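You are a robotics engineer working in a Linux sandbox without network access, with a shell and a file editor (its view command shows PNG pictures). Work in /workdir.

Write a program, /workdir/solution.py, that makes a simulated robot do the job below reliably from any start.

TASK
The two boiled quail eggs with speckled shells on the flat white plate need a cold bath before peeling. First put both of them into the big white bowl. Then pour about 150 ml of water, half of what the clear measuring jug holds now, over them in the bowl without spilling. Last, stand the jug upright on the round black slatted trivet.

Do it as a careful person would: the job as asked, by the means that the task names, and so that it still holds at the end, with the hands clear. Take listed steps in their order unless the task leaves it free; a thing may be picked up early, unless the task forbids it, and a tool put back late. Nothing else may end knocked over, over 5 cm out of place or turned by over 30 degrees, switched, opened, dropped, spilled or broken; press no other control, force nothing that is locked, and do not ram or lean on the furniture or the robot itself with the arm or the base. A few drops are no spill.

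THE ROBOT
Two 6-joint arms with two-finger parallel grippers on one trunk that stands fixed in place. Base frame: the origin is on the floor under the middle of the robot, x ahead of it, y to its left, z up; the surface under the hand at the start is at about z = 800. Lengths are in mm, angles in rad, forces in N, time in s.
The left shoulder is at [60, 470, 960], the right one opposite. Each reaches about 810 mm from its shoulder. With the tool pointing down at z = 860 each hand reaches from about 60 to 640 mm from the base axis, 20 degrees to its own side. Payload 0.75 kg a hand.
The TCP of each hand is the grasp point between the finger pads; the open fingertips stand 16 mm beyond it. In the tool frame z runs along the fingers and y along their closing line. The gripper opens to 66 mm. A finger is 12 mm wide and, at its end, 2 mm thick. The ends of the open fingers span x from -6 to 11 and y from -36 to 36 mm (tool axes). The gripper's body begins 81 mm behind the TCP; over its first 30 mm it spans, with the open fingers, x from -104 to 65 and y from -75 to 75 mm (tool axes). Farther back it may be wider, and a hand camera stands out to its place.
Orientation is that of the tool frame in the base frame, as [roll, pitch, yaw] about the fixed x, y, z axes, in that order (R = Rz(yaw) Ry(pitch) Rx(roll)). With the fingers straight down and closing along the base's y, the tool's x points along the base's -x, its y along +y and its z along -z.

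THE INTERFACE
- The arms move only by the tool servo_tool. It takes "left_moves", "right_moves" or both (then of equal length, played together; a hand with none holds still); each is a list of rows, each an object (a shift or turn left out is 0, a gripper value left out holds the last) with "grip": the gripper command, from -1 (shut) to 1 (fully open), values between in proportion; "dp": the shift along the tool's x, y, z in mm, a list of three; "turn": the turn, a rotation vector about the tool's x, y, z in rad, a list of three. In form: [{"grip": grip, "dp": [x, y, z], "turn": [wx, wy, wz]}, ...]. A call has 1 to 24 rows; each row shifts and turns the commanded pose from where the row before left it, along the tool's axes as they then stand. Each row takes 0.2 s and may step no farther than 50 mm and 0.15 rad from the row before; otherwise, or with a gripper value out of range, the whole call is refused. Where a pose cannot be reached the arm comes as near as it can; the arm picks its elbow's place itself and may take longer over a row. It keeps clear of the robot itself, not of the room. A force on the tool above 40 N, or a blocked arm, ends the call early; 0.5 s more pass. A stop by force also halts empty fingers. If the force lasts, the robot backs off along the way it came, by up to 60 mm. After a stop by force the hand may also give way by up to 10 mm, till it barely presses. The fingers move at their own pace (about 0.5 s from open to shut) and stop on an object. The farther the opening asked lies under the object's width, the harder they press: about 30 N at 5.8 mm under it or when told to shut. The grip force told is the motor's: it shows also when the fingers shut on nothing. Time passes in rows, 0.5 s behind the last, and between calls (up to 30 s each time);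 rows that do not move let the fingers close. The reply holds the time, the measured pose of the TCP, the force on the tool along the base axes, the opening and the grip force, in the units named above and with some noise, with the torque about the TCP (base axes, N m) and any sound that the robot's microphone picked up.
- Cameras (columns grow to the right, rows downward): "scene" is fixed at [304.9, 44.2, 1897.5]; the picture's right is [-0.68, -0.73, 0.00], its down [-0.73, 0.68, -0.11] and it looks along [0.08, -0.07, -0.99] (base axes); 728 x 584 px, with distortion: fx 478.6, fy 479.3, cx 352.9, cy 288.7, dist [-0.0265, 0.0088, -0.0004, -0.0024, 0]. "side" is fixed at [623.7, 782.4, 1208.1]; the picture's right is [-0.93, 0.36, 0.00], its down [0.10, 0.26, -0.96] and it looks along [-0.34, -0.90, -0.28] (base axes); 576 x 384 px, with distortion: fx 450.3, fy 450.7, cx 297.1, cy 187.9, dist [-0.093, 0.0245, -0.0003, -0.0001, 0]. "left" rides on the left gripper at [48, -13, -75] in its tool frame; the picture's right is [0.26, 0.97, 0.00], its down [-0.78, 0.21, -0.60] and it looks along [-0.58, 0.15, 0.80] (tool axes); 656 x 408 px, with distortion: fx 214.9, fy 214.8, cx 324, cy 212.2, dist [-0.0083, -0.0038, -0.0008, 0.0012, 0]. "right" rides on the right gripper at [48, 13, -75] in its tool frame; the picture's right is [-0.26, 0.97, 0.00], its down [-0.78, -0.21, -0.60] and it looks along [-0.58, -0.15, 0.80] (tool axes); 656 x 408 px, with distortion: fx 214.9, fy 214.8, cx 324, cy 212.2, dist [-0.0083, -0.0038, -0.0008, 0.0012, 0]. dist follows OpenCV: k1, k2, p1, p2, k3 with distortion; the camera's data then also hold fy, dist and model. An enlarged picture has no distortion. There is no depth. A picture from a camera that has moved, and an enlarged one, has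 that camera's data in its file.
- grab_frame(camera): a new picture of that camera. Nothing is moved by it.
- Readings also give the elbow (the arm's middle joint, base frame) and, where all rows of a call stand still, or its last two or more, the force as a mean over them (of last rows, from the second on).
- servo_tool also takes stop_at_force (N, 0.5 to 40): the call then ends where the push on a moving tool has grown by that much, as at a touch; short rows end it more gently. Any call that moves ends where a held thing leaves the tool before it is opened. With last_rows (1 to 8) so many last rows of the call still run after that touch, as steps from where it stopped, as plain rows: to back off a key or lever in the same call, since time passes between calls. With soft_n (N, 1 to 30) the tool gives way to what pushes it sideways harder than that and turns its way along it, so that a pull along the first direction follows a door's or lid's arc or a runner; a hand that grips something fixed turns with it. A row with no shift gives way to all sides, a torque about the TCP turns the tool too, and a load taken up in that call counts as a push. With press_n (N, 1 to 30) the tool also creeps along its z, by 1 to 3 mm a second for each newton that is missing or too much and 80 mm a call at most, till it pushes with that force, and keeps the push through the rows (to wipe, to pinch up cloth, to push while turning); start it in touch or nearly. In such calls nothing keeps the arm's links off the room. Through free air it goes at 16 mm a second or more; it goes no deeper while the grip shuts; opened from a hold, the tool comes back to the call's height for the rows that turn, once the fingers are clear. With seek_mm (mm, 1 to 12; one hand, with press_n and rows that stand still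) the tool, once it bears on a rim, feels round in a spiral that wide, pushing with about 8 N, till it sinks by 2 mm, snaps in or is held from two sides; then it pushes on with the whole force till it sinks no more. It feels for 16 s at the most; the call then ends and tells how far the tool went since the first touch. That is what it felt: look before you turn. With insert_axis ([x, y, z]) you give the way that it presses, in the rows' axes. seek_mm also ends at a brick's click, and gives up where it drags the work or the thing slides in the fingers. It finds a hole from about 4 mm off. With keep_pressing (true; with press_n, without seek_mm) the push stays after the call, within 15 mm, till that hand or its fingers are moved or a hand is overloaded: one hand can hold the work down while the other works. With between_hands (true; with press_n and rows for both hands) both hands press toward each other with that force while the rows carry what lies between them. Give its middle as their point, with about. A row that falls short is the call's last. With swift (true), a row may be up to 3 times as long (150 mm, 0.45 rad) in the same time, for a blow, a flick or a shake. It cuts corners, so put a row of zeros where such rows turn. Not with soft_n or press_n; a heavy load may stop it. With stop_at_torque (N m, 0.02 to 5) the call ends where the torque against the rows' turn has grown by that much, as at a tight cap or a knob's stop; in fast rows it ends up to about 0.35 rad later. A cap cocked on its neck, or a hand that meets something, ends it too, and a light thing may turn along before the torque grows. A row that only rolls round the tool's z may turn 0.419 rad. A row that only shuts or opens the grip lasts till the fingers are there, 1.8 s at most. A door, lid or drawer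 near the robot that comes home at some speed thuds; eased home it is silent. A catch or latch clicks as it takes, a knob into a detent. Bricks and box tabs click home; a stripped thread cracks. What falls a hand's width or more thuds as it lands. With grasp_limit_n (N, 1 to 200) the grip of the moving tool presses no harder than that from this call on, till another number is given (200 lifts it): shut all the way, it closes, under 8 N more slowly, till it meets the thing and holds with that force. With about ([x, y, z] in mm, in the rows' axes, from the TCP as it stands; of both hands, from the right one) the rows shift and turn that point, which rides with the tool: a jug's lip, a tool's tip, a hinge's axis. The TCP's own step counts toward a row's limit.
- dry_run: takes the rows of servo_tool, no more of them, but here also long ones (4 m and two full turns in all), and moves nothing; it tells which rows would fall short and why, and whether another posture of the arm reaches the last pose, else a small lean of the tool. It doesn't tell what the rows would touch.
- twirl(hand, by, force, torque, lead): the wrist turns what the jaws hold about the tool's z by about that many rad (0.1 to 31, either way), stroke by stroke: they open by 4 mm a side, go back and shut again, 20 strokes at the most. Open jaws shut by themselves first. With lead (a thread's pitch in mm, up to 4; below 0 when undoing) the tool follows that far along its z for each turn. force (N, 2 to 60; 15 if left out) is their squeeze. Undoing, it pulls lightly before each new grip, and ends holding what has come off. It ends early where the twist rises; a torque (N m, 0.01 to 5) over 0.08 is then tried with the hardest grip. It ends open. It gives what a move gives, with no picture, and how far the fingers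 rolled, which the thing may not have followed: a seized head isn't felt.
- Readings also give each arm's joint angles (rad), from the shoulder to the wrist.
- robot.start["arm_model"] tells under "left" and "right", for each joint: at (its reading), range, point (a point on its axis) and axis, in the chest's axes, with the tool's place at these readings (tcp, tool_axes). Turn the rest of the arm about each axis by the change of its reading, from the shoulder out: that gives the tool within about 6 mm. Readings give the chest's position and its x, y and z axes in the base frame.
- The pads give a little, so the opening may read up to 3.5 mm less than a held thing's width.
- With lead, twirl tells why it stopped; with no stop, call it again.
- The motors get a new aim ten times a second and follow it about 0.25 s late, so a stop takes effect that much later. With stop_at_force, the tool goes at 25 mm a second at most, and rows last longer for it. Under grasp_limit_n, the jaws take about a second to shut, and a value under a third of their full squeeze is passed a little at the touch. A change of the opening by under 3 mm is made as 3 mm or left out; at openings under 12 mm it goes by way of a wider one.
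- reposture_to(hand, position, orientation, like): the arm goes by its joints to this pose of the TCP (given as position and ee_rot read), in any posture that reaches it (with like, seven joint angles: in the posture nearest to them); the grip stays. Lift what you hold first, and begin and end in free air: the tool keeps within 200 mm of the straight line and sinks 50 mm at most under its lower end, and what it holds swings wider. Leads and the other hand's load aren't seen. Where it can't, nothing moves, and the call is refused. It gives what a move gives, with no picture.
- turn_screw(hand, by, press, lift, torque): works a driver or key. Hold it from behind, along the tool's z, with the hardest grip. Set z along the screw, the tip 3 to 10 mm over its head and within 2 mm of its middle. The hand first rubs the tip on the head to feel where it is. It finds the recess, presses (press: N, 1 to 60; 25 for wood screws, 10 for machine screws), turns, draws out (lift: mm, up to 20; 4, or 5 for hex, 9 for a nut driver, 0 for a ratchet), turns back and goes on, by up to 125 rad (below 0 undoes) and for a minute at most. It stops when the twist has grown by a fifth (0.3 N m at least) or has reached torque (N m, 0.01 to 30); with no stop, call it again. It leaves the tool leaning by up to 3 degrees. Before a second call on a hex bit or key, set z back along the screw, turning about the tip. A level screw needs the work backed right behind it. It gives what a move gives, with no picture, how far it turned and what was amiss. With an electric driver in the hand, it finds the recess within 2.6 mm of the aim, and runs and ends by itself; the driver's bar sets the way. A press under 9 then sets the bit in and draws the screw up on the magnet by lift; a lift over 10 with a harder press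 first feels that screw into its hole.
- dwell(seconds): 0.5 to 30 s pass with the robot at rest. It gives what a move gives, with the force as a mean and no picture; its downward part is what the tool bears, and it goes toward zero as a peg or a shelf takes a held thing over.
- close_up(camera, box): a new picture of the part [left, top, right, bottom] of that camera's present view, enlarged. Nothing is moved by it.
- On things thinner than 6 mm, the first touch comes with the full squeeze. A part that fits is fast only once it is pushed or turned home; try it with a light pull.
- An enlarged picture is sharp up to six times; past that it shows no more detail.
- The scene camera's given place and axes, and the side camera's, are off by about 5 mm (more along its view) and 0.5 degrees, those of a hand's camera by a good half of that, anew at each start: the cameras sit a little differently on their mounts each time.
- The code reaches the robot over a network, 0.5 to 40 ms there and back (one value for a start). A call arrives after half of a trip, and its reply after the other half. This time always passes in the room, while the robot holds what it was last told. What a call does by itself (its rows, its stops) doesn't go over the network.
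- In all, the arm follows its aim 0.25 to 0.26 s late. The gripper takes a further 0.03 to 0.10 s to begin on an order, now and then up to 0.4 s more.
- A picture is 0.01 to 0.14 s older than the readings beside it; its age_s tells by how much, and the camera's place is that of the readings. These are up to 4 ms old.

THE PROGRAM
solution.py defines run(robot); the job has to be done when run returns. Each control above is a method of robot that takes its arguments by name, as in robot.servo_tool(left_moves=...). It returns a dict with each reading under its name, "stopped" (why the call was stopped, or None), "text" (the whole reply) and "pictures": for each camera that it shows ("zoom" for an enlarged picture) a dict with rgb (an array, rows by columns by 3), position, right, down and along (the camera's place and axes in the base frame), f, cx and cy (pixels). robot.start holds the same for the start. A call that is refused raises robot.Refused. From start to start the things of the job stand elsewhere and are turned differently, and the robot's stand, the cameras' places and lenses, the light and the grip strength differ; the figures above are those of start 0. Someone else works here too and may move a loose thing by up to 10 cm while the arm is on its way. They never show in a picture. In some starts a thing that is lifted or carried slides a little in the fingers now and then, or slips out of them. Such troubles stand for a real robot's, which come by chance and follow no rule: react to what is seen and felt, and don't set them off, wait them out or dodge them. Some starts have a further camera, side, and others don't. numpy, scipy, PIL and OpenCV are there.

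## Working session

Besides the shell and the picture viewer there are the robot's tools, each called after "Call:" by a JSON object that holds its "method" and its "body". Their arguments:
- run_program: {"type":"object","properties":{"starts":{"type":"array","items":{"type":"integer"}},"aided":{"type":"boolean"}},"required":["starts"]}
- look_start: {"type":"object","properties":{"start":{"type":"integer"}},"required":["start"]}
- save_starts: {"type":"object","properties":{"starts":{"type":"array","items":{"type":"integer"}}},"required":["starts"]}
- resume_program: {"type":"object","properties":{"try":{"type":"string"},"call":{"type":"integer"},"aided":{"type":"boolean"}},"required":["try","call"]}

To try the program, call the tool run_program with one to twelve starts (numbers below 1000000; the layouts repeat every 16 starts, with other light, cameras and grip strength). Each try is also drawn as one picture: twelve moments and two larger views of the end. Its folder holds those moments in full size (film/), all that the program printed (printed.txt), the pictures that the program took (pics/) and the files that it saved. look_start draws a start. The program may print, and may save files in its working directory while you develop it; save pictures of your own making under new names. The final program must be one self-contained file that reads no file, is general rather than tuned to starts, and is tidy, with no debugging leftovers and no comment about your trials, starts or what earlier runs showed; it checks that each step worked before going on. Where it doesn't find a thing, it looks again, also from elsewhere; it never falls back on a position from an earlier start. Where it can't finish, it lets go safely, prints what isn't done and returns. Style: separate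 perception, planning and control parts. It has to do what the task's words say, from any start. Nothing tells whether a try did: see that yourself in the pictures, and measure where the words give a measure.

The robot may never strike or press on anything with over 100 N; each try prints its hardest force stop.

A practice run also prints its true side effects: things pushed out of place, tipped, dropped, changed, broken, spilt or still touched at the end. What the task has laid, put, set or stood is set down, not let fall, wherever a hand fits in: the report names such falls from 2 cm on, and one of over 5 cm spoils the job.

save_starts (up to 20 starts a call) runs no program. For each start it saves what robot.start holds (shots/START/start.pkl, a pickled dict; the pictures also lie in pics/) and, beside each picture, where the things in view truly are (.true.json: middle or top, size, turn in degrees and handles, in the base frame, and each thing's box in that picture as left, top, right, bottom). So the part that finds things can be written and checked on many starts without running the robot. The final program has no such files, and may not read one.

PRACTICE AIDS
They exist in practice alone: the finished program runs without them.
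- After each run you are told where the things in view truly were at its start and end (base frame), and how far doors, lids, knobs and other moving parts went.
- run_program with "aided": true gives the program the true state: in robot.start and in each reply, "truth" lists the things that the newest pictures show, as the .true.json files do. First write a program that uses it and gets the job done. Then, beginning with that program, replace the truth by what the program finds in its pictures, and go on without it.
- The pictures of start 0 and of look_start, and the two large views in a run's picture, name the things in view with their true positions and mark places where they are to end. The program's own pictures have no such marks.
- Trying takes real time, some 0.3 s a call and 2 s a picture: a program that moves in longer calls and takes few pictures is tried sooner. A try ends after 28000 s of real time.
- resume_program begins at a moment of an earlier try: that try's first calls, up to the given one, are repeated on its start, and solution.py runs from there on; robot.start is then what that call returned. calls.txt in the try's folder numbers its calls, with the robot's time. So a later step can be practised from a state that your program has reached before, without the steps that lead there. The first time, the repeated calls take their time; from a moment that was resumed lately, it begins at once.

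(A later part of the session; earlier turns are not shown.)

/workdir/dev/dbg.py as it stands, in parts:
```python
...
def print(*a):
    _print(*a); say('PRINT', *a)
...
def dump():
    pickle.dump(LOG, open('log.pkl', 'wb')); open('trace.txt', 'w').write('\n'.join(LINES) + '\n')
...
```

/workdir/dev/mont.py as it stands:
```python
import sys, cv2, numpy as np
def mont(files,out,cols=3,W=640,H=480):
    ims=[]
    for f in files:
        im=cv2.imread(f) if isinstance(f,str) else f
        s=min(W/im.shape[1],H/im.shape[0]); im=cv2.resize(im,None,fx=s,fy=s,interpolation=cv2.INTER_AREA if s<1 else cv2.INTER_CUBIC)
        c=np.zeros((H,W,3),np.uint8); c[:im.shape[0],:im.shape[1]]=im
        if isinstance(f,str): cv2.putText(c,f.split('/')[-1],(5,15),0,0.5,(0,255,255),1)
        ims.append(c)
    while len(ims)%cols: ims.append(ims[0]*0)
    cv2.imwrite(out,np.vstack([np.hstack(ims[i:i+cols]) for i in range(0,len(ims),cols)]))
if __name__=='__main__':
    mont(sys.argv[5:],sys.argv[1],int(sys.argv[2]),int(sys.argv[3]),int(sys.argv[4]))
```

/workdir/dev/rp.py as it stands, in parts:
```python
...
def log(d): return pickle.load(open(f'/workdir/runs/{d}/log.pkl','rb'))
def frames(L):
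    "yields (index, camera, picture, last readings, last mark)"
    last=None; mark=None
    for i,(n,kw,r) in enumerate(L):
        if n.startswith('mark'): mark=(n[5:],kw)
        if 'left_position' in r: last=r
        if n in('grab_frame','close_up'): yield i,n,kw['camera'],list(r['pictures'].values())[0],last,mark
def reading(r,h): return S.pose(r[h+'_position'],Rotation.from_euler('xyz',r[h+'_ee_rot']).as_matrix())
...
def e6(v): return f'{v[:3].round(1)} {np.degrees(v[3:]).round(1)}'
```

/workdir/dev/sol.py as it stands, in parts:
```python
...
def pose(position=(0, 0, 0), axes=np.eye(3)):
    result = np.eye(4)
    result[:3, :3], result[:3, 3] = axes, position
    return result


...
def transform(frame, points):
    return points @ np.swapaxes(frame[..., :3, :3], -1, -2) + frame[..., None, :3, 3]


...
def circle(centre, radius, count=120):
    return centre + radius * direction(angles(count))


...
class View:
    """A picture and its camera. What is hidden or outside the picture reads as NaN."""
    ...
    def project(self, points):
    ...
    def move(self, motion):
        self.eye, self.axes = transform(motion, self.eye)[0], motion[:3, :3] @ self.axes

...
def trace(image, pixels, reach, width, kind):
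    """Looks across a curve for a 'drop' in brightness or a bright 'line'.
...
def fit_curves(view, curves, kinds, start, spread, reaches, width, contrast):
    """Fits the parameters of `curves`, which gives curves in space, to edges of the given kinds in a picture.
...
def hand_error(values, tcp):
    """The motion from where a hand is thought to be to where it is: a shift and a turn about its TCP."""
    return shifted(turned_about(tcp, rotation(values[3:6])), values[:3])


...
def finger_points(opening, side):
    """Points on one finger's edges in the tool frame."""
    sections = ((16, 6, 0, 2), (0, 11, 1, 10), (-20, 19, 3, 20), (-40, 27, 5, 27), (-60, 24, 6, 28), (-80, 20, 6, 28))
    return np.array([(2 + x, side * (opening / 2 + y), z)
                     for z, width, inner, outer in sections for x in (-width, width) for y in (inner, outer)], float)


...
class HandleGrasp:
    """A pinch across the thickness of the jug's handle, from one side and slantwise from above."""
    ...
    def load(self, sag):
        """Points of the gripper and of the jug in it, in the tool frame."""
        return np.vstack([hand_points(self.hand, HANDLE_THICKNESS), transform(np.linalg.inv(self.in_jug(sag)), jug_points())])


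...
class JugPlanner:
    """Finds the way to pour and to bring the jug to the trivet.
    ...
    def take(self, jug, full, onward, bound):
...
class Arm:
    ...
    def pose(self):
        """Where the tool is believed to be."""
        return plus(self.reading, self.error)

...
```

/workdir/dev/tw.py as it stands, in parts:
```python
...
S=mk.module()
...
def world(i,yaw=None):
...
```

```bash
cd /workdir/dev; cat > dips.py <<'E'
import pickle,sys,glob,re,numpy as np
for d in sorted(sum((glob.glob(f'/workdir/runs/{p}*') for p in sys.argv[1:]),[])):
    try: L=[x for x in pickle.load(open(d+'/log.pkl','rb')) if not x[0].startswith('mark')]
    except Exception: continue
    out=[]
    for h in ('left','right'):
        seq=None
        for i,(n,kw,r) in enumerate(L):
            rows=kw.get(h+'_moves')
            if rows and 'grip' in rows[0]:
                if seq: out.append(seq)
                seq=[] if rows[0]['grip']==-1 else None
            if seq is not None and h+'_grip_width' in r: seq.append((i,r[h+'_grip_width'],r[h+'_gripper_force']))
        if seq: out.append(seq)
    s=''
    for seq in sorted(out):
        a=np.array(seq[1:])
        if len(a)<2: continue
        flag='*' if a[:,2].min()<0.7*np.median(a[:,2]) or np.ptp(a[:,1])>1.2 else ' '
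        s+=f' |{flag}{int(a[0,0])} w {a[0,1]} {a[:,1].min()}-{a[:,1].max()} g {a[:,2].min():.0f}-{a[:,2].max():.0f}'
    print(d.split('/')[-1][2:],s)
E
python dips.py 021 022 023
```

```text
1_start1  | 20 w 25.8 25.8-25.8 g 5-6 | 49 w 25.8 25.8-25.8 g 5-6 | 78 w 9.9 9.9-10.8 g 22-24 | 121 w 9.0 8.7-9.6 g 22-24
1_start2  | 19 w 23.5 23.5-23.5 g 5-6
1_start3  | 19 w 26.0 26.0-26.0 g 4-5 | 49 w 25.7 25.4-25.7 g 3-4 |*80 w 9.9 9.6-11.5 g 19-21
1_start4  | 18 w 25.5 25.5-25.5 g 7-8 | 47 w 27.6 27.4-27.6 g 6-7 | 77 w 9.7 9.3-9.9 g 32-34
1_start5  | 20 w 25.5 25.5-25.5 g 7-7 |*50 w 25.5 24.0-25.5 g 5-6 | 80 w 9.9 9.6-10.2 g 27-29 | 127 w 9.6 9.6-9.6 g 28-28
1_start7  | 18 w 26.0 26.0-26.0 g 3-4 | 48 w 26.0 26.0-26.0 g 3-4 | 77 w 9.7 9.4-9.7 g 33-34
2_start32  | 21 w 27.0 27.0-27.0 g 4-5 | 51 w 26.4 26.4-26.4 g 3-4 | 84 w 9.6 9.4-10.0 g 20-22
2_start34  | 20 w 25.2 25.2-25.5 g 5-6 | 58 w 24.8 24.8-24.8 g 6-7 | 100 w 30.7 30.7-30.7 g 4-5 | 132 w 26.3 26.3-26.3 g 6-7 | 166 w 10.0 9.6-10.0 g 32-34
2_start35  | 19 w 25.8 25.8-25.8 g 7-8 | 49 w 25.8 25.8-25.8 g 3-4 | 82 w 9.7 9.4-9.7 g 32-34
2_start37  | 19 w 25.7 25.6-25.7 g 7-8 | 50 w 26.1 25.9-26.1 g 4-5 | 83 w 9.8 9.4-9.8 g 32-34
2_start38  | 19 w 25.8 25.8-25.8 g 6-7 | 55 w 26.2 26.2-26.2 g 6-7 | 95 w 25.8 25.8-25.8 g 6-7 | 126 w 25.2 25.2-25.2 g 3-4 | 159 w 9.9 9.5-9.9 g 26-28
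2_start40  | 19 w 25.3 25.3-25.3 g 6-7
2_start41  | 19 w 26.0 26.0-26.0 g 6-7 | 50 w 27.9 27.9-27.9 g 4-4 |*83 w 9.8 8.1-9.8 g 32-34
2_start42  | 21 w 0.0 0.0-0.0 g 11-11 | 41 w 26.4 26.2-26.4 g 4-5 | 73 w 25.8 25.8-25.8 g 6-7 | 107 w 26.4 26.2-26.4 g 4-4
2_start43  | 18 w 25.7 25.7-25.7 g 6-8 | 50 w 26.0 25.0-26.0 g 4-5 | 82 w 9.6 9.1-9.6 g 32-34
2_start44  | 18 w 26.2 26.2-26.2 g 3-4 | 49 w 25.7 25.7-25.7 g 6-7 | 92 w 9.5 9.2-9.7 g 30-32
2_start45  | 20 w 25.6 25.4-25.6 g 7-8 | 50 w 26.2 26.0-26.2 g 6-6 | 80 w 9.7 9.5-9.8 g 32-33 | 125 w 9.8 9.0-10.0 g 32-34
2_start46  | 18 w 25.8 25.8-25.8 g 7-8 | 48 w 25.9 25.9-25.9 g 3-4 | 80 w 9.8 9.4-9.8 g 32-34
3_start48  | 20 w 25.7 25.7-25.7 g 5-6 | 51 w 25.7 25.7-25.7 g 5-6 | 83 w 9.6 9.6-10.2 g 24-26
3_start49  |*20 w 25.2 23.5-25.2 g 5-7 | 50 w 25.5 25.2-25.5 g 5-7 | 81 w 9.9 9.3-9.9 g 32-34 | 124 w 9.6 9.6-9.6 g 33-33 |*185 w 9.3 8.1-9.3 g 32-34
3_start50  | 19 w 26.2 25.8-26.2 g 6-6 |*51 w 24.3 23.6-24.3 g 4-6 |*84 w 9.9 9.1-10.3 g 26-26
3_start51  | 18 w 25.8 25.8-25.8 g 4-5 | 48 w 25.8 25.8-25.8 g 4-5 | 82 w 10.1 9.5-10.1 g 21-22
3_start52  | 18 w 25.7 25.7-25.7 g 4-5 | 48 w 26.5 26.5-26.5 g 4-6 |*81 w 10.1 9.6-11.4 g 19-21
3_start53  | 20 w 25.9 25.9-25.9 g 3-4 | 51 w 26.2 26.2-26.2 g 3-4 | 83 w 9.7 8.6-9.7 g 32-34 | 173 w 9.7 9.5-9.7 g 32-33
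3_start54  | 18 w 25.2 25.2-25.4 g 7-7 | 51 w 26.0 26.0-26.0 g 6-7 | 84 w 9.8 9.4-9.8 g 29-31
3_start55  | 18 w 25.1 25.1-25.1 g 6-7 | 50 w 25.1 24.8-25.1 g 6-7 | 81 w 9.6 9.2-9.6 g 32-34
3_start56  | 19 w 25.6 25.0-25.6 g 4-7 | 51 w 25.0 24.0-25.0 g 3-5 |*85 w 25.3 25.0-25.3 g 3-6 | 140 w 9.0 8.6-9.0 g 32-34
3_start57  | 19 w 26.0 26.0-26.0 g 5-6 | 50 w 26.5 26.5-26.5 g 4-5 | 83 w 8.5 8.5-9.0 g 28-30
3_start58  | 20 w 25.9 25.9-25.9 g 3-4 | 54 w 26.9 26.9-26.9 g 5-6 |*98 w 8.6 0.0-9.6 g 16-21 |*120 w 9.6 0.0-10.6 g 16-21
3_start63  | 18 w 25.3 25.3-25.3 g 6-7 |*49 w 26.2 25.5-26.2 g 3-6 | 81 w 9.7 9.5-9.7 g 32-34
```

```bash
cd /workdir/dev; cat tw.py t4.py; cat > t22.py <<'E'
"plan cost for single pitches"
from tw import *
import sys,itertools,time
for i in range(16):
    out=[]
    for pitches in ((0.87,0.96,1.08),(1.08,),(1.2,),(1.35,)):
        w,eye=world(i)
        S.HANDLE_GRASPS[:]=[S.HandleGrasp(*c) for c in itertools.product(S.SHOULDERS,(-1,1),pitches,(0.0,),(False,True))]
        S.HandleGrasp.price=lambda s:0
        p=S.JugPlanner(w,eye,S.SHOULDER_STRENGTH)
        c,l=p.take(w.jug,True,p.to_trivet,np.inf)
        out.append(f'{c:5.1f} '+(f'{l.grasp.hand[0]}{l.grasp.side:+d} {l.grasp.pitch} {int(l.grasp.flip)}' if l else '          '))
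    print(i,' | '.join(out),flush=True)
E
time python t22.py
```

```text
import pickle,numpy as np,mk
S=mk.module()
TR=pickle.load(open('/workdir/dev/truth.pkl','rb'))
CUP={1:(530,-140),3:(580,-290),5:(530,-190),13:(530,-140)}
PL={3:(430,250),6:(380,100),10:(380,100)}
def world(i,yaw=None):
    T=TR[i]['T']; j=T['measuring jug'][0]; y=np.radians(j['yaw'] if yaw is None else yaw)
    c=np.array(j['centre'])-15*S.direction(y)
    cup=T['cup of peas'][0]['centre'][:2] if 'cup of peas' in T else CUP[i]
    pl=T['side plate'][0]['centre'] if 'side plate' in T else PL[i]
    w=S.World(bowl=S.at_height(T['serving bowl'][0]['centre'],S.BOWL_RIM),plate=S.at_height(pl,S.PLATE_RIM),trivet=S.at_height(T['trivet'][0]['centre'],818),
      jug=S.pose(S.at_height(c,800),S.rot('z',y+np.pi)),cups=[S.at_height(cup,874),S.at_height(np.add(cup,[125,-45]),874)],
      eggs=[S.Egg(np.array(e['centre']),np.radians(e['yaw'])) for e in T.get('quail egg',[])])
    return w,TR[i]['eye']
def show(cost,leg,w):
    if leg is None: return 'NONE'
    g=leg.grasp
    return f"cost {cost:.2f} {g.hand} side {g.side} pitch {g.pitch} skew {g.skew} flip {g.flip} pour {None if leg.heading is None else round(np.degrees(leg.heading))} restyaw {np.degrees(S.bearing(leg.rest[:3,0])):.0f} off {S.span(leg.rest[:3,3],w.trivet):.0f} h {leg.height}"
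from tw import *
import time,sys
for i in map(int,sys.argv[1:]):
    w,eye=world(i); t=time.time(); c,l=S.JugPlanner(w,eye,S.SHOULDER_STRENGTH).plan(True)
    print(i,show(c,l,w),round(time.time()-t,1),flush=True)
    if l is not None and l.rest[2,3]<810:
        print('     moved',(l.rest[:3,3]-w.jug[:3,3]).round()); w.jug=l.rest; t=time.time(); c,l=S.JugPlanner(w,eye,S.SHOULDER_STRENGTH).plan(l.heading is None); print('     then',show(c,l,w),round(time.time()-t,1))
0   1.6 r+1 0.87 1 |   inf            |   inf            |   inf           
1   inf            |   inf            |   inf            |   inf           
2   2.0 r-1 0.87 0 |   inf            |   inf            |   inf           
3   1.2 r+1 0.87 0 |   inf            |   inf            |   inf           
4   1.1 r-1 0.87 0 |   inf            |   inf            |   inf           
5   inf            |   inf            |   inf            |   inf           
6   1.0 r+1 0.87 0 |   1.5 r-1 1.08 1 |   1.1 r-1 1.2 1 |   0.7 r-1 1.35 1
7   0.8 r+1 0.87 0 |   inf            |   inf            |   inf           
8   0.8 r-1 0.87 0 |   3.0 r-1 1.08 1 |   4.1 r-1 1.2 1 |   2.5 r-1 1.35 1
9   3.6 r+1 1.08 0 |   3.6 r+1 1.08 0 |   inf            |   inf           
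10   1.2 r-1 0.87 0 |   inf            |   inf            |   inf           
11   1.3 r+1 0.87 0 |   inf            |   inf            |   inf           
12  17.5 l-1 0.87 1 |   inf            |   inf            |   inf           
13   9.4 l+1 0.96 0 |   9.8 l+1 1.08 0 |  10.0 l+1 1.2 0 |  11.1 l+1 1.35 0
14   0.6 r-1 1.08 0 |   0.6 r-1 1.08 0 |   1.0 r+1 1.2 0 |   1.0 r+1 1.35 1
15   0.7 r-1 0.87 0 |   0.6 r-1 1.08 0 |   0.6 r-1 1.2 0 |   0.7 r+1 1.35 0
real	0m23.137s
user	0m23.061s
sys	0m0.137s
```

```bash
cd /workdir/dev; cat rp.py; cat > mt1.py <<'E'
from rp import *
import glob
ims=[]
for run in ['023_start48','023_start49','023_start50','023_start57','023_start58','023_start63']:
    st=log(run)[0][2]
    for h in ('right','left'):
        v=S.View(st['pictures'][h])
        T=S.pose(st[h+'_position'],S.Rotation.from_euler('xyz',st[h+'_ee_rot']).as_matrix())
        im=(255*(v.rgb[...,::-1]/255)**0.55).astype(np.uint8)
        k=3
        im=cv2.resize(im,None,fx=k,fy=k,interpolation=cv2.INTER_CUBIC)
        for side in (-1,1):
            for p in v.project(S.transform(T,S.finger_points(st[h+'_grip_width'],side)))[:16]:
                cv2.circle(im,tuple(((p+.5)*k-.5).astype(int)),2,(0,0,255),-1)
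        print(run,h,S.transform(np.linalg.inv(T),v.eye).round(1),v.focal,v.middle,st[h+'_grip_width'])
        if h=='right': ims.append(im[k*110:k*330,k*130:k*520])
mont(ims,'m.png',2,975,550)
E
python mt1.py
```

```text
from tw import *
import cv2
from mont import mont
from scipy.spatial.transform import Rotation
np.set_printoptions(precision=2,suppress=True,linewidth=200)
def log(d): return pickle.load(open(f'/workdir/runs/{d}/log.pkl','rb'))
def frames(L):
    "yields (index, camera, picture, last readings, last mark)"
    last=None; mark=None
    for i,(n,kw,r) in enumerate(L):
        if n.startswith('mark'): mark=(n[5:],kw)
        if 'left_position' in r: last=r
        if n in('grab_frame','close_up'): yield i,n,kw['camera'],list(r['pictures'].values())[0],last,mark
def reading(r,h): return S.pose(r[h+'_position'],Rotation.from_euler('xyz',r[h+'_ee_rot']).as_matrix())
def handview(p,r,h):
    v=S.View(p)
    for s in (-1,1): v.hide(S.transform(reading(r,h),S.finger_points(r[h+'_grip_width'],s)[:-4]))
    return v
def bgr(v,p=None,g=1):
    im=np.nan_to_num(v.rgb,nan=-1); 
    if p is not None: im=np.where(im<0,p['rgb']*.7+np.array([0,0,50]),im)
    return np.clip(255*(np.maximum(im[...,::-1],0)/255)**g,0,255).astype(np.uint8).copy()
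def dots(im,v,P,c=(0,0,255),r=1):
    for q in v.project(P):
        if np.isfinite(q).all() and abs(q).max()<1e4: cv2.circle(im,tuple(q.round().astype(int)),r,c,-1)
def e6(v): return f'{v[:3].round(1)} {np.degrees(v[3:]).round(1)}'
023_start48 right [[ 48.4  13.8 -75.8]] [214.9 214.8] [324.  212.2] 66.0
023_start48 left [[ 48.7 -11.9 -74.5]] [214.9 214.8] [324.  212.2] 66.0
023_start49 right [[ 48.3  13.9 -75.7]] [214.9 214.8] [324.  212.2] 66.1
023_start49 left [[ 48.4 -11.6 -74.4]] [214.9 214.8] [324.  212.2] 66.1
023_start50 right [[ 47.9  12.4 -75.3]] [214.9 214.8] [324.  212.2] 66.1
023_start50 left [[ 46.9 -13.3 -74.3]] [214.9 214.8] [324.  212.2] 66.1
023_start57 right [[ 48.8  11.8 -76.2]] [214.9 214.8] [324.  212.2] 66.0
023_start57 left [[ 48.8 -14.5 -74. ]] [214.9 214.8] [324.  212.2] 66.0
023_start58 right [[ 47.9  12.4 -75.6]] [214.9 214.8] [324.  212.2] 65.9
023_start58 left [[ 46.9 -12.3 -74.1]] [214.9 214.8] [324.  212.2] 65.9
023_start63 right [[ 48.7  13.2 -75.6]] [214.9 214.8] [324.  212.2] 66.0
023_start63 left [[ 50.  -12.6 -73.9]] [214.9 214.8] [324.  212.2] 66.0
```

View /workdir/dev/m.png

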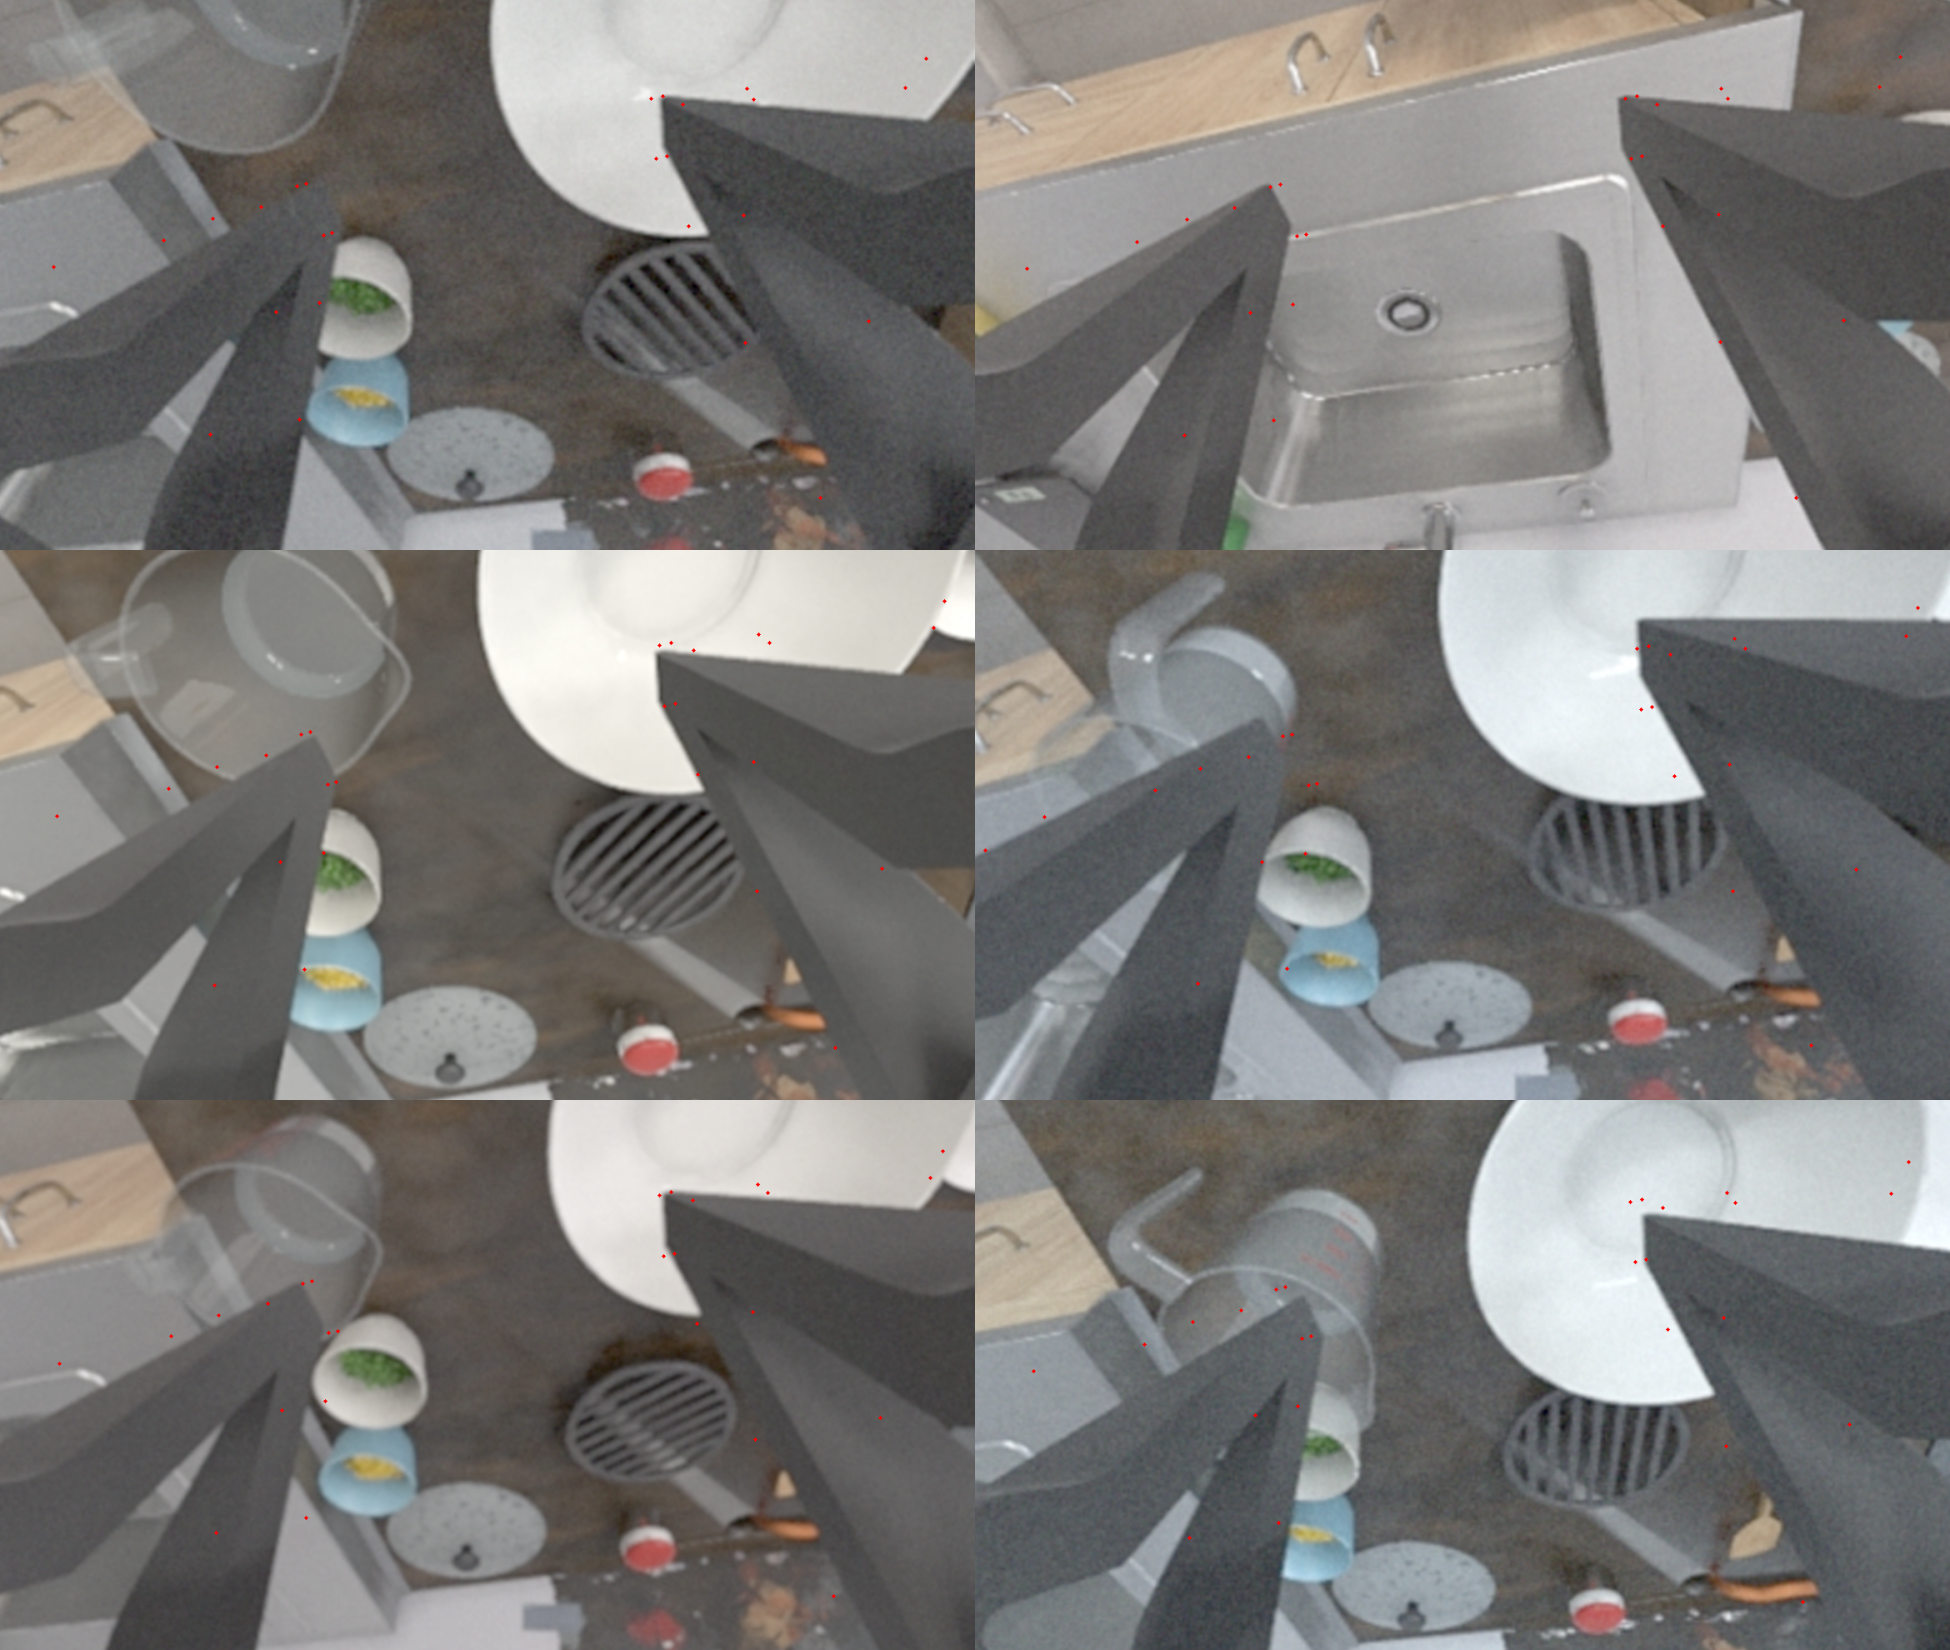

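```bash
cd /workdir/dev; cat > mt2.py <<'E'
"bundle adjustment of the finger outline and the camera mounts"
from rp import *
import glob,os,copy
from scipy.optimize import least_squares
from scipy.sparse import lil_matrix
data=[]  # (key, view in tool frame, opening)
for d in sorted(glob.glob('/workdir/runs/02[1-3]*')):
    run=os.path.basename(d); L=log(run)
    for h in ('left','right'):
        st=L[0][2]; items=[(st['pictures'][h],st)]; seen=set()
        for i,n,cam,p,last,mark in frames(L):
            if cam==h and n=='grab_frame' and last[h+'_gripper_force']<1.5:
                k=round(last[h+'_grip_width']/8)
                if k not in seen: seen.add(k); items.append((p,last))
        for p,r in items:
            v=S.View(p); v.move(np.linalg.inv(reading(r,h))); data.append(((run,h),v,r[h+'_grip_width']))
print(len(data))
def curves(g,opening):
    out=[]
    for side in (-1,1):
        up=np.linspace((g[2],g[3],-12),(g[0],g[1],13),20); tip=np.linspace((6,g[4],g[5]),(-2,g[10],g[11]),6); low=np.linspace((g[6],g[7],13),(g[8],g[9],-25),20)
        out+=[((c+(0,opening/2,0))*(1,side,1))[::side] for c in (up,tip,low)]
    return out
g=np.array([8.5,3.5,15,17,0,16,-5,0,-19,0,0,16.]); g0=g.copy()
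keys=sorted({k for k,_,_ in data}); M={k:np.zeros(6) for k in keys}
def moved(m,v,c): return S.transform(np.linalg.inv(S.hand_error(m,v.eye)),c)
SP=np.array([2,2,2,.006,.006,.006])
def onefit(v,o,start,reaches):
    return S.fit_curves(v,lambda m:[moved(m,v,c) for c in curves(g,o)],6*['drop'],start,SP,reaches,0.5,0.15)
for it,reach in enumerate((7,4,2.5,1.5,1.2)):
    obs=[]
    for k,v,o in data:
        cs=[moved(M[k],v,c) for c in curves(g,o)]
        tr=[S.trace(v.tone,v.project(c),reach*2.2,1.0,'drop') for c in cs]
        f,n,s=(np.concatenate(x) for x in zip(*tr)); good=np.nan_to_num(s)>0.2
        obs.append((np.nan_to_num(f),n,good))
    def miss(gg,m,v,o,ob):
        f,n,good=ob; return good*((v.project(moved(m,v,np.vstack(curves(gg,o))))-f)*n).sum(1)
    def res(x):
        gg=x[:12]; ms=x[12:].reshape(-1,6); r=[]
        for (k,v,o),ob in zip(data,obs):
            e=miss(gg,ms[keys.index(k)],v,o,ob)/max(reach/3,0.5); r.append(0.5*np.sign(e)*np.sqrt(np.log1p(e*e)))
        return np.concatenate(r+[(ms/SP).ravel(),(gg-g0)/5])
    N=len(data)*92+len(keys)*6+12; J=lil_matrix((N,12+6*len(keys)),dtype=int); J[:,:12]=1
    for j,(k,_,_) in enumerate(data): a=12+6*keys.index(k); J[j*92:(j+1)*92,a:a+6]=1
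    for j in range(6*len(keys)): J[len(data)*92+j,12+j]=1
    x=least_squares(res,np.r_[g,np.ravel([M[k] for k in keys])],jac_sparsity=J,x_scale=np.r_[np.ones(12),np.tile(SP,len(keys))],max_nfev=12).x
    g=x[:12]; M=dict(zip(keys,x[12:].reshape(-1,6)))
    e=np.array([miss(g,M[k],v,o,ob) for (k,v,o),ob in zip(data,obs)]); gd=np.array([ob[2] for ob in obs])
    print(reach,g,'good',gd.mean().round(2),'med',np.median(abs(e[gd])).round(2),flush=True)
ms=np.array([M[k] for k in keys]); print('mean',e6(ms.mean(0)),'std',e6(ms.std(0)))
print('per point',np.array([np.median(e[gd[:,j],j]) for j in range(92)]).round(1))
pickle.dump((g,M),open('mount.pkl','wb'))
for k in keys:
    v=[v for kk,v,_ in data if kk==k][0]; print(k,e6(M[k]),'at tcp',S.hand_error(M[k],v.eye)[:3,3].round(1))
E
time python mt2.py
```

```text
145
7 [  9.91   0.79  13.21  20.36   3.76  23.77 -15.8    5.47 -27.5    2.39  -0.6   18.37] good 0.32 med 5.22
4 [ 10.2    0.55  13.26  18.58   0.53  20.88 -17.11   6.33 -29.9    2.56  -0.14  19.17] good 0.26 med 3.01
2.5 [  9.33   3.41  13.69  16.21  -0.02  19.42 -14.62   5.94 -35.1    3.79  -0.15  19.32] good 0.21 med 1.85
1.5 [  8.91   4.62  14.02  15.19  -0.28  19.59 -13.71   5.6  -36.44   4.23  -0.11  19.63] good 0.17 med 0.99
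1.2 [  9.08   4.08  14.    15.18  -0.38  18.55 -13.44   5.37 -36.93   4.33  -0.06  19.24] good 0.16 med 0.7
mean [ 0.1 -0.1 -0.1] [0. 0. 0.] std [1.7 1.6 1. ] [0.1 0.1 0.1]
per point [ 0.2  0.  -0.   0.   0.   0.  -0.  -0.2 -0.  -0.3  0.  -0.1  0.2  0.   0.  -0.  -0.   0.   0.   0.  -0.1 -0.   0.1  0.  -0.6 -0.2  0.7  0.1 -0.8 -0.  -0.1 -0.3  0.1  0.2  0.5 -0.3 -0.  -0.1  0.1
  0.4  0.1 -0.3  0.2  0.1 -0.  -0.3  0.  -0.1 -0.   0.  -0.   0.  -0.  -0.  -0.  -0.  -0.1 -0.  -0.  -0.   0.   0.   0.   0.  -0.   0.   0.3  0.  -1.3  0.   0.   0.  -0.7 -1.1 -0.1  0.   0.   0.2
  0.5  0.2 -0.1  0.8  0.1 -0.  -0.   0.2 -0.1 -0.3 -0.1 -0.6  0.1 -0. ]
('021_start1', 'left') [-2.  -0.8 -0. ] [ 0.1 -0.1 -0.1] at tcp [-2.2 -0.9 -0.1]
('021_start1', 'right') [-0.3 -2.3  0.3] [0.1 0.  0. ] at tcp [-0.3 -2.5  0.3]
('021_start2', 'left') [ 1.2  3.  -0.8] [-0.1  0.  -0.2] at tcp [ 1.3  3.3 -0.8]
('021_start2', 'right') [ 4.4 -1.3 -1. ] [-0.   0.1  0.2] at tcp [ 4.6 -1.5 -0.9]
('021_start3', 'left') [-0.3  0.5 -0.5] [-0.1 -0.1  0.2] at tcp [-0.4  0.4 -0.6]
('021_start3', 'right') [ 0.1  1.3 -0. ] [-0.   0.  -0.1] at tcp [ 0.1  1.4 -0. ]
('021_start4', 'left') [ 0.6 -0.7  0.5] [0. 0. 0.] at tcp [ 0.6 -0.8  0.6]
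('021_start4', 'right') [-1.6  0.7 -1. ] [-0.1 -0.   0. ] at tcp [-1.6  0.8 -1. ]
('021_start5', 'left') [-1.1 -2.4 -0.6] [ 0.  -0.1  0.1] at tcp [-1.2 -2.6 -0.7]
('021_start5', 'right') [-2.7  0.1  0.1] [ 0.  -0.1 -0.1] at tcp [-2.8  0.1 -0. ]
('021_start7', 'left') [ 0.7  0.8 -0.5] [-0.  0. -0.] at tcp [ 0.7  0.9 -0.5]
('021_start7', 'right') [-1.1 -1.9 -0.7] [ 0.1 -0.   0. ] at tcp [-1.1 -2.1 -0.7]
('022_start32', 'left') [ 0.3 -0.  -0.9] [ 0. -0. -0.] at tcp [ 0.3 -0.  -0.9]
('022_start32', 'right') [1.1 0.  0.5] [-0.  0.  0.] at tcp [1.1 0.1 0.5]
('022_start34', 'left') [ 1.5 -0.9 -0.6] [ 0.1  0.  -0.1] at tcp [ 1.6 -1.  -0.6]
('022_start34', 'right') [ 3.5 -3.   0.1] [0.2 0.2 0.2] at tcp [ 3.8 -3.4  0.2]
('022_start35', 'left') [1.6 0.1 0. ] [ 0.1 -0.1 -0.2] at tcp [ 1.5  0.1 -0. ]
('022_start35', 'right') [ 1.7 -1.4  1.5] [ 0.1  0.1 -0. ] at tcp [ 1.9 -1.5  1.6]
('022_start37', 'left') [-0.5 -0.9 -0.8] [ 0.  -0.1  0. ] at tcp [-0.6 -1.  -0.9]
('022_start37', 'right') [-0.2  0.7  0.1] [ 0.   0.  -0.1] at tcp [-0.2  0.8  0.1]
('022_start38', 'left') [ 0.8 -0.3 -0.8] [-0.  -0.   0.1] at tcp [ 0.8 -0.4 -0.8]
('022_start38', 'right') [1.1 0.1 0.8] [-0.   0.   0.1] at tcp [1.2 0.1 0.8]
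('022_start40', 'left') [ 2.4 -0.2 -0.2] [-0.   0.1 -0. ] at tcp [ 2.6 -0.1 -0.1]
('022_start40', 'right') [ 1.5  2.1 -0.6] [-0.   0.1 -0.1] at tcp [ 1.6  2.3 -0.6]
('022_start41', 'left') [ 1.1  1.7 -1.4] [-0.1  0.  -0.1] at tcp [ 1.2  1.8 -1.4]
('022_start41', 'right') [ 0.9  0.4 -0.4] [-0.  0. -0.] at tcp [ 0.9  0.4 -0.4]
('022_start42', 'left') [-2.   2.9 -1.2] [-0.1 -0.1 -0.1] at tcp [-2.   3.2 -1.3]
('022_start42', 'right') [-0.6 -0.4 -0.4] [-0. -0.  0.] at tcp [-0.6 -0.4 -0.4]
('022_start43', 'left') [ 0.6 -1.6  1.3] [0.1 0.1 0.1] at tcp [ 0.7 -1.8  1.4]
('022_start43', 'right') [-1.5  2.4 -0.7] [ 0.  -0.1 -0.2] at tcp [-1.7  2.6 -0.8]
('022_start44', 'left') [-1.1 -0.5 -1.3] [-0.  -0.1  0. ] at tcp [-1.2 -0.5 -1.4]
('022_start44', 'right') [1.7 0.4 0.9] [-0.   0.1  0. ] at tcp [1.8 0.5 0.9]
('022_start45', 'left') [ 0.5 -0.2  0.6] [-0.2  0.   0.3] at tcp [ 0.4 -0.2  0.6]
('022_start45', 'right') [-3.1 -1.3 -0.7] [ 0.  -0.1  0. ] at tcp [-3.3 -1.4 -0.8]
('022_start46', 'left') [-1.1  1.1 -1.6] [ 0.  -0.1 -0.1] at tcp [-1.2  1.2 -1.7]
('022_start46', 'right') [ 1.7 -1.6  0.3] [0.1 0.  0. ] at tcp [ 1.8 -1.8  0.3]
('023_start48', 'left') [-2.1 -0.5  1.5] [0.  0.  0.1] at tcp [-2.1 -0.6  1.5]
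('023_start48', 'right') [ 0.8 -2.4 -0.7] [0.1 0.  0.1] at tcp [ 0.9 -2.7 -0.7]
('023_start49', 'left') [ 0.7  1.2 -0.7] [-0.1  0.  -0. ] at tcp [ 0.8  1.4 -0.7]
('023_start49', 'right') [-1.5  0.2 -0.1] [-0.  -0.1 -0. ] at tcp [-1.6  0.3 -0.1]
('023_start50', 'left') [-2.7  2.2  1.8] [-0.1 -0.1 -0.1] at tcp [-2.7  2.4  1.8]
('023_start50', 'right') [1.  0.1 0.7] [-0.   0.1  0.1] at tcp [1.1 0.1 0.7]
('023_start51', 'left') [ 2.8 -3.5  4. ] [0.1 0.1 0.2] at tcp [ 2.8 -3.8  4.1]
('023_start51', 'right') [ 1.1 -2.5 -0.7] [0.1 0.  0.1] at tcp [ 1.2 -2.8 -0.7]
('023_start52', 'left') [-0.6  0.2 -1.5] [-0.  -0.1  0. ] at tcp [-0.7  0.2 -1.6]
('023_start52', 'right') [-2.2 -0.8  0. ] [-0. -0.  0.] at tcp [-2.3 -0.8  0. ]
('023_start53', 'left') [ 0.8 -0.8  0.3] [ 0.1  0.  -0. ] at tcp [ 0.8 -0.9  0.3]
('023_start53', 'right') [-3.1 -0.4 -0.1] [ 0.1 -0.1 -0.1] at tcp [-3.3 -0.4 -0.1]
('023_start54', 'left') [-0.1  3.1  0.1] [-0.1 -0.  -0.1] at tcp [-0.1  3.3  0.1]
('023_start54', 'right') [-0.3  0.6  1.8] [ 0.   0.1 -0.1] at tcp [-0.3  0.7  1.9]
('023_start55', 'left') [ 2.4  2.7 -1.7] [-0.1  0.  -0.2] at tcp [ 2.4  3.  -1.7]
('023_start55', 'right') [ 0.6 -0.5 -0.6] [ 0.1  0.  -0.1] at tcp [ 0.7 -0.5 -0.5]
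('023_start56', 'left') [ 1.4 -0.4 -1. ] [-0.  0.  0.] at tcp [ 1.4 -0.4 -1. ]
('023_start56', 'right') [-2.1 -2.4 -0.2] [-0.1 -0.   0.2] at tcp [-2.1 -2.5 -0.2]
('023_start57', 'left') [ 0.5 -1.2  0.6] [0.  0.1 0.1] at tcp [ 0.6 -1.3  0.7]
('023_start57', 'right') [-3.4  3.1 -1.2] [-0.1 -0.2 -0.2] at tcp [-3.6  3.4 -1.3]
('023_start58', 'left') [-1.6 -0.2  0.6] [-0.  -0.1  0.2] at tcp [-1.7 -0.3  0.5]
('023_start58', 'right') [ 0.9 -0.8  0.5] [ 0.  0. -0.] at tcp [ 1.  -0.8  0.5]
('023_start63', 'left') [-0.2 -3.4  1.5] [0.2 0.  0.1] at tcp [-0.2 -3.7  1.6]
('023_start63', 'right') [1.2 1.5 1.5] [-0.2  0.1  0.1] at tcp [1.3 1.6 1.6]
real	1m1.799s
user	1m7.215s
sys	0m2.720s
```

```bash
cd /workdir/dev; sed -i 's/(1,side,1))\[::side\]/(1,side,1))[::-side]/' mt2.py; time python mt2.py | grep -v "^('02[12]"
```

```text
145
7 [  6.42   9.34  11.28  20.28   0.56  17.69  -6.4    1.58 -20.65   5.17   0.6   17.66] good 0.8 med 1.49
4 [  7.94   3.31  13.51  12.78   0.47  16.77  -5.28   1.35 -19.66   5.45   0.42  16.9 ] good 0.76 med 0.93
2.5 [  7.9    3.35  13.33  13.27   0.57  17.07  -4.81   1.09 -18.68   5.01   0.37  16.64] good 0.73 med 0.63
1.5 [  8.21   2.53  13.51  12.73   0.41  16.44  -3.4    0.5  -17.36   4.39   0.16  15.78] good 0.68 med 0.42
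1.2 [  8.36   2.05  13.63  12.34   0.28  16.01  -2.75   0.21 -16.4    3.97  -0.02  15.08] good 0.65 med 0.37
mean [-0.   0.2  0. ] [-0. -0.  0.] std [2.3 1.7 3.1] [0.2 0.1 0.3]
per point [-0.  -0.  -0.  -0.  -0.  -0.  -0.  -0.  -0.   0.   0.  -0.   0.   0.   0.   0.   0.  -0.  -0.  -0.  -0.   0.  -0.  -0.   0.1 -0.   0.1  0.   0.1  0.1  0.1  0.  -0.1 -0.  -0.  -0.  -0.  -0.  -0.
 -0.  -0.   0.   0.1 -0.   0.1  0.  -0.  -0.  -0.   0.  -0.   0.  -0.   0.  -0.   0.  -0.  -0.  -0.  -0.   0.   0.   0.   0.   0.   0.   0.   0.1  0.  -0.  -0.1 -0.  -0.1  0.  -0.1 -0.  -0.1 -0.
 -0.1 -0.1 -0.  -0.1 -0.  -0.1 -0.1 -0.1  0.   0.   0.   0.   0.   0. ]
('023_start48', 'left') [ 2.  -0.5  0.5] [ 0.4  0.  -0.4] at tcp [ 2.1 -0.7  0.6]
('023_start48', 'right') [ 1.1 -1.5 -3.3] [ 0.5 -0.1 -0.3] at tcp [ 0.9 -1.9 -3.5]
('023_start49', 'left') [ 1.   1.4 -4.3] [-0.1 -0.1  0.3] at tcp [ 0.8  1.2 -4.4]
('023_start49', 'right') [-0.9  1.3 -0.1] [-0.1 -0.1 -0.2] at tcp [-1.1  1.6 -0.1]
('023_start50', 'left') [-0.2  3.7 -2.4] [-0.1 -0.2 -0.3] at tcp [-0.5  4.  -2.7]
('023_start50', 'right') [ 1.7  1.  -2.7] [ 0.2 -0.   0.1] at tcp [ 1.6  0.7 -2.7]
('023_start51', 'left') [ 2.9 -2.8  2.3] [ 0.2  0.1 -0.1] at tcp [ 3.1 -2.9  2.4]
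('023_start51', 'right') [ 2.4 -0.5 -1.6] [ 0.   0.1 -0.2] at tcp [ 2.4 -0.4 -1.5]
('023_start52', 'left') [-0.3 -4.1 -2.2] [ 0.1 -0.   0.2] at tcp [-0.3 -4.4 -2.2]
('023_start52', 'right') [ 0.1 -1.4  2.5] [-0.2  0.1 -0. ] at tcp [ 0.2 -1.1  2.7]
('023_start53', 'left') [-0.8  1.4  0.1] [-0.1  0.1  0.2] at tcp [-0.7  1.4  0.2]
('023_start53', 'right') [ 2.3 -1.3 -0.9] [ 0.4 -0.   0.1] at tcp [ 2.3 -1.9 -1. ]
('023_start54', 'left') [-3.   3.5  2.5] [-0.2 -0.1  0.3] at tcp [-3.2  3.5  2.4]
('023_start54', 'right') [-0.7 -0.3  0.9] [-0.1 -0.1  0.7] at tcp [-0.6 -0.7  0.8]
('023_start55', 'left') [ 0.4  1.7 -4.9] [-0.2 -0.1  0.3] at tcp [ 0.2  1.8 -5.1]
('023_start55', 'right') [ 0.5 -0.8  3. ] [-0.   0.1 -0. ] at tcp [ 0.5 -0.7  3. ]
('023_start56', 'left') [ 3.  -0.7 -5.5] [ 0.1 -0.  -0.2] at tcp [ 3.1 -0.7 -5.5]
('023_start56', 'right') [-1.2 -2.2 -4.4] [-0.2 -0.1  0.7] at tcp [-1.3 -2.5 -4.5]
('023_start57', 'left') [-1.6  4.  -3.8] [-0.2 -0.2 -0.4] at tcp [-1.8  4.7 -4. ]
('023_start57', 'right') [-6.5  0.5  2.7] [-0.1 -0.1 -0.1] at tcp [-6.7  0.6  2.6]
('023_start58', 'left') [ 3.7  0.2 -3. ] [-0.2  0.1  0.2] at tcp [ 3.8  0.2 -2.9]
('023_start58', 'right') [-1.5  0.9  2.9] [ 0.  -0.1  0.1] at tcp [-1.7  0.7  2.8]
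('023_start63', 'left') [-4.1 -0.9 -3.6] [ 0.2 -0.2 -0.1] at tcp [-4.3 -1.  -3.8]
('023_start63', 'right') [ 3.1 -1.6 -1.5] [0.1 0.  0.1] at tcp [ 3.2 -1.9 -1.5]
real	1m4.203s
user	1m10.968s
sys	0m1.686s
```

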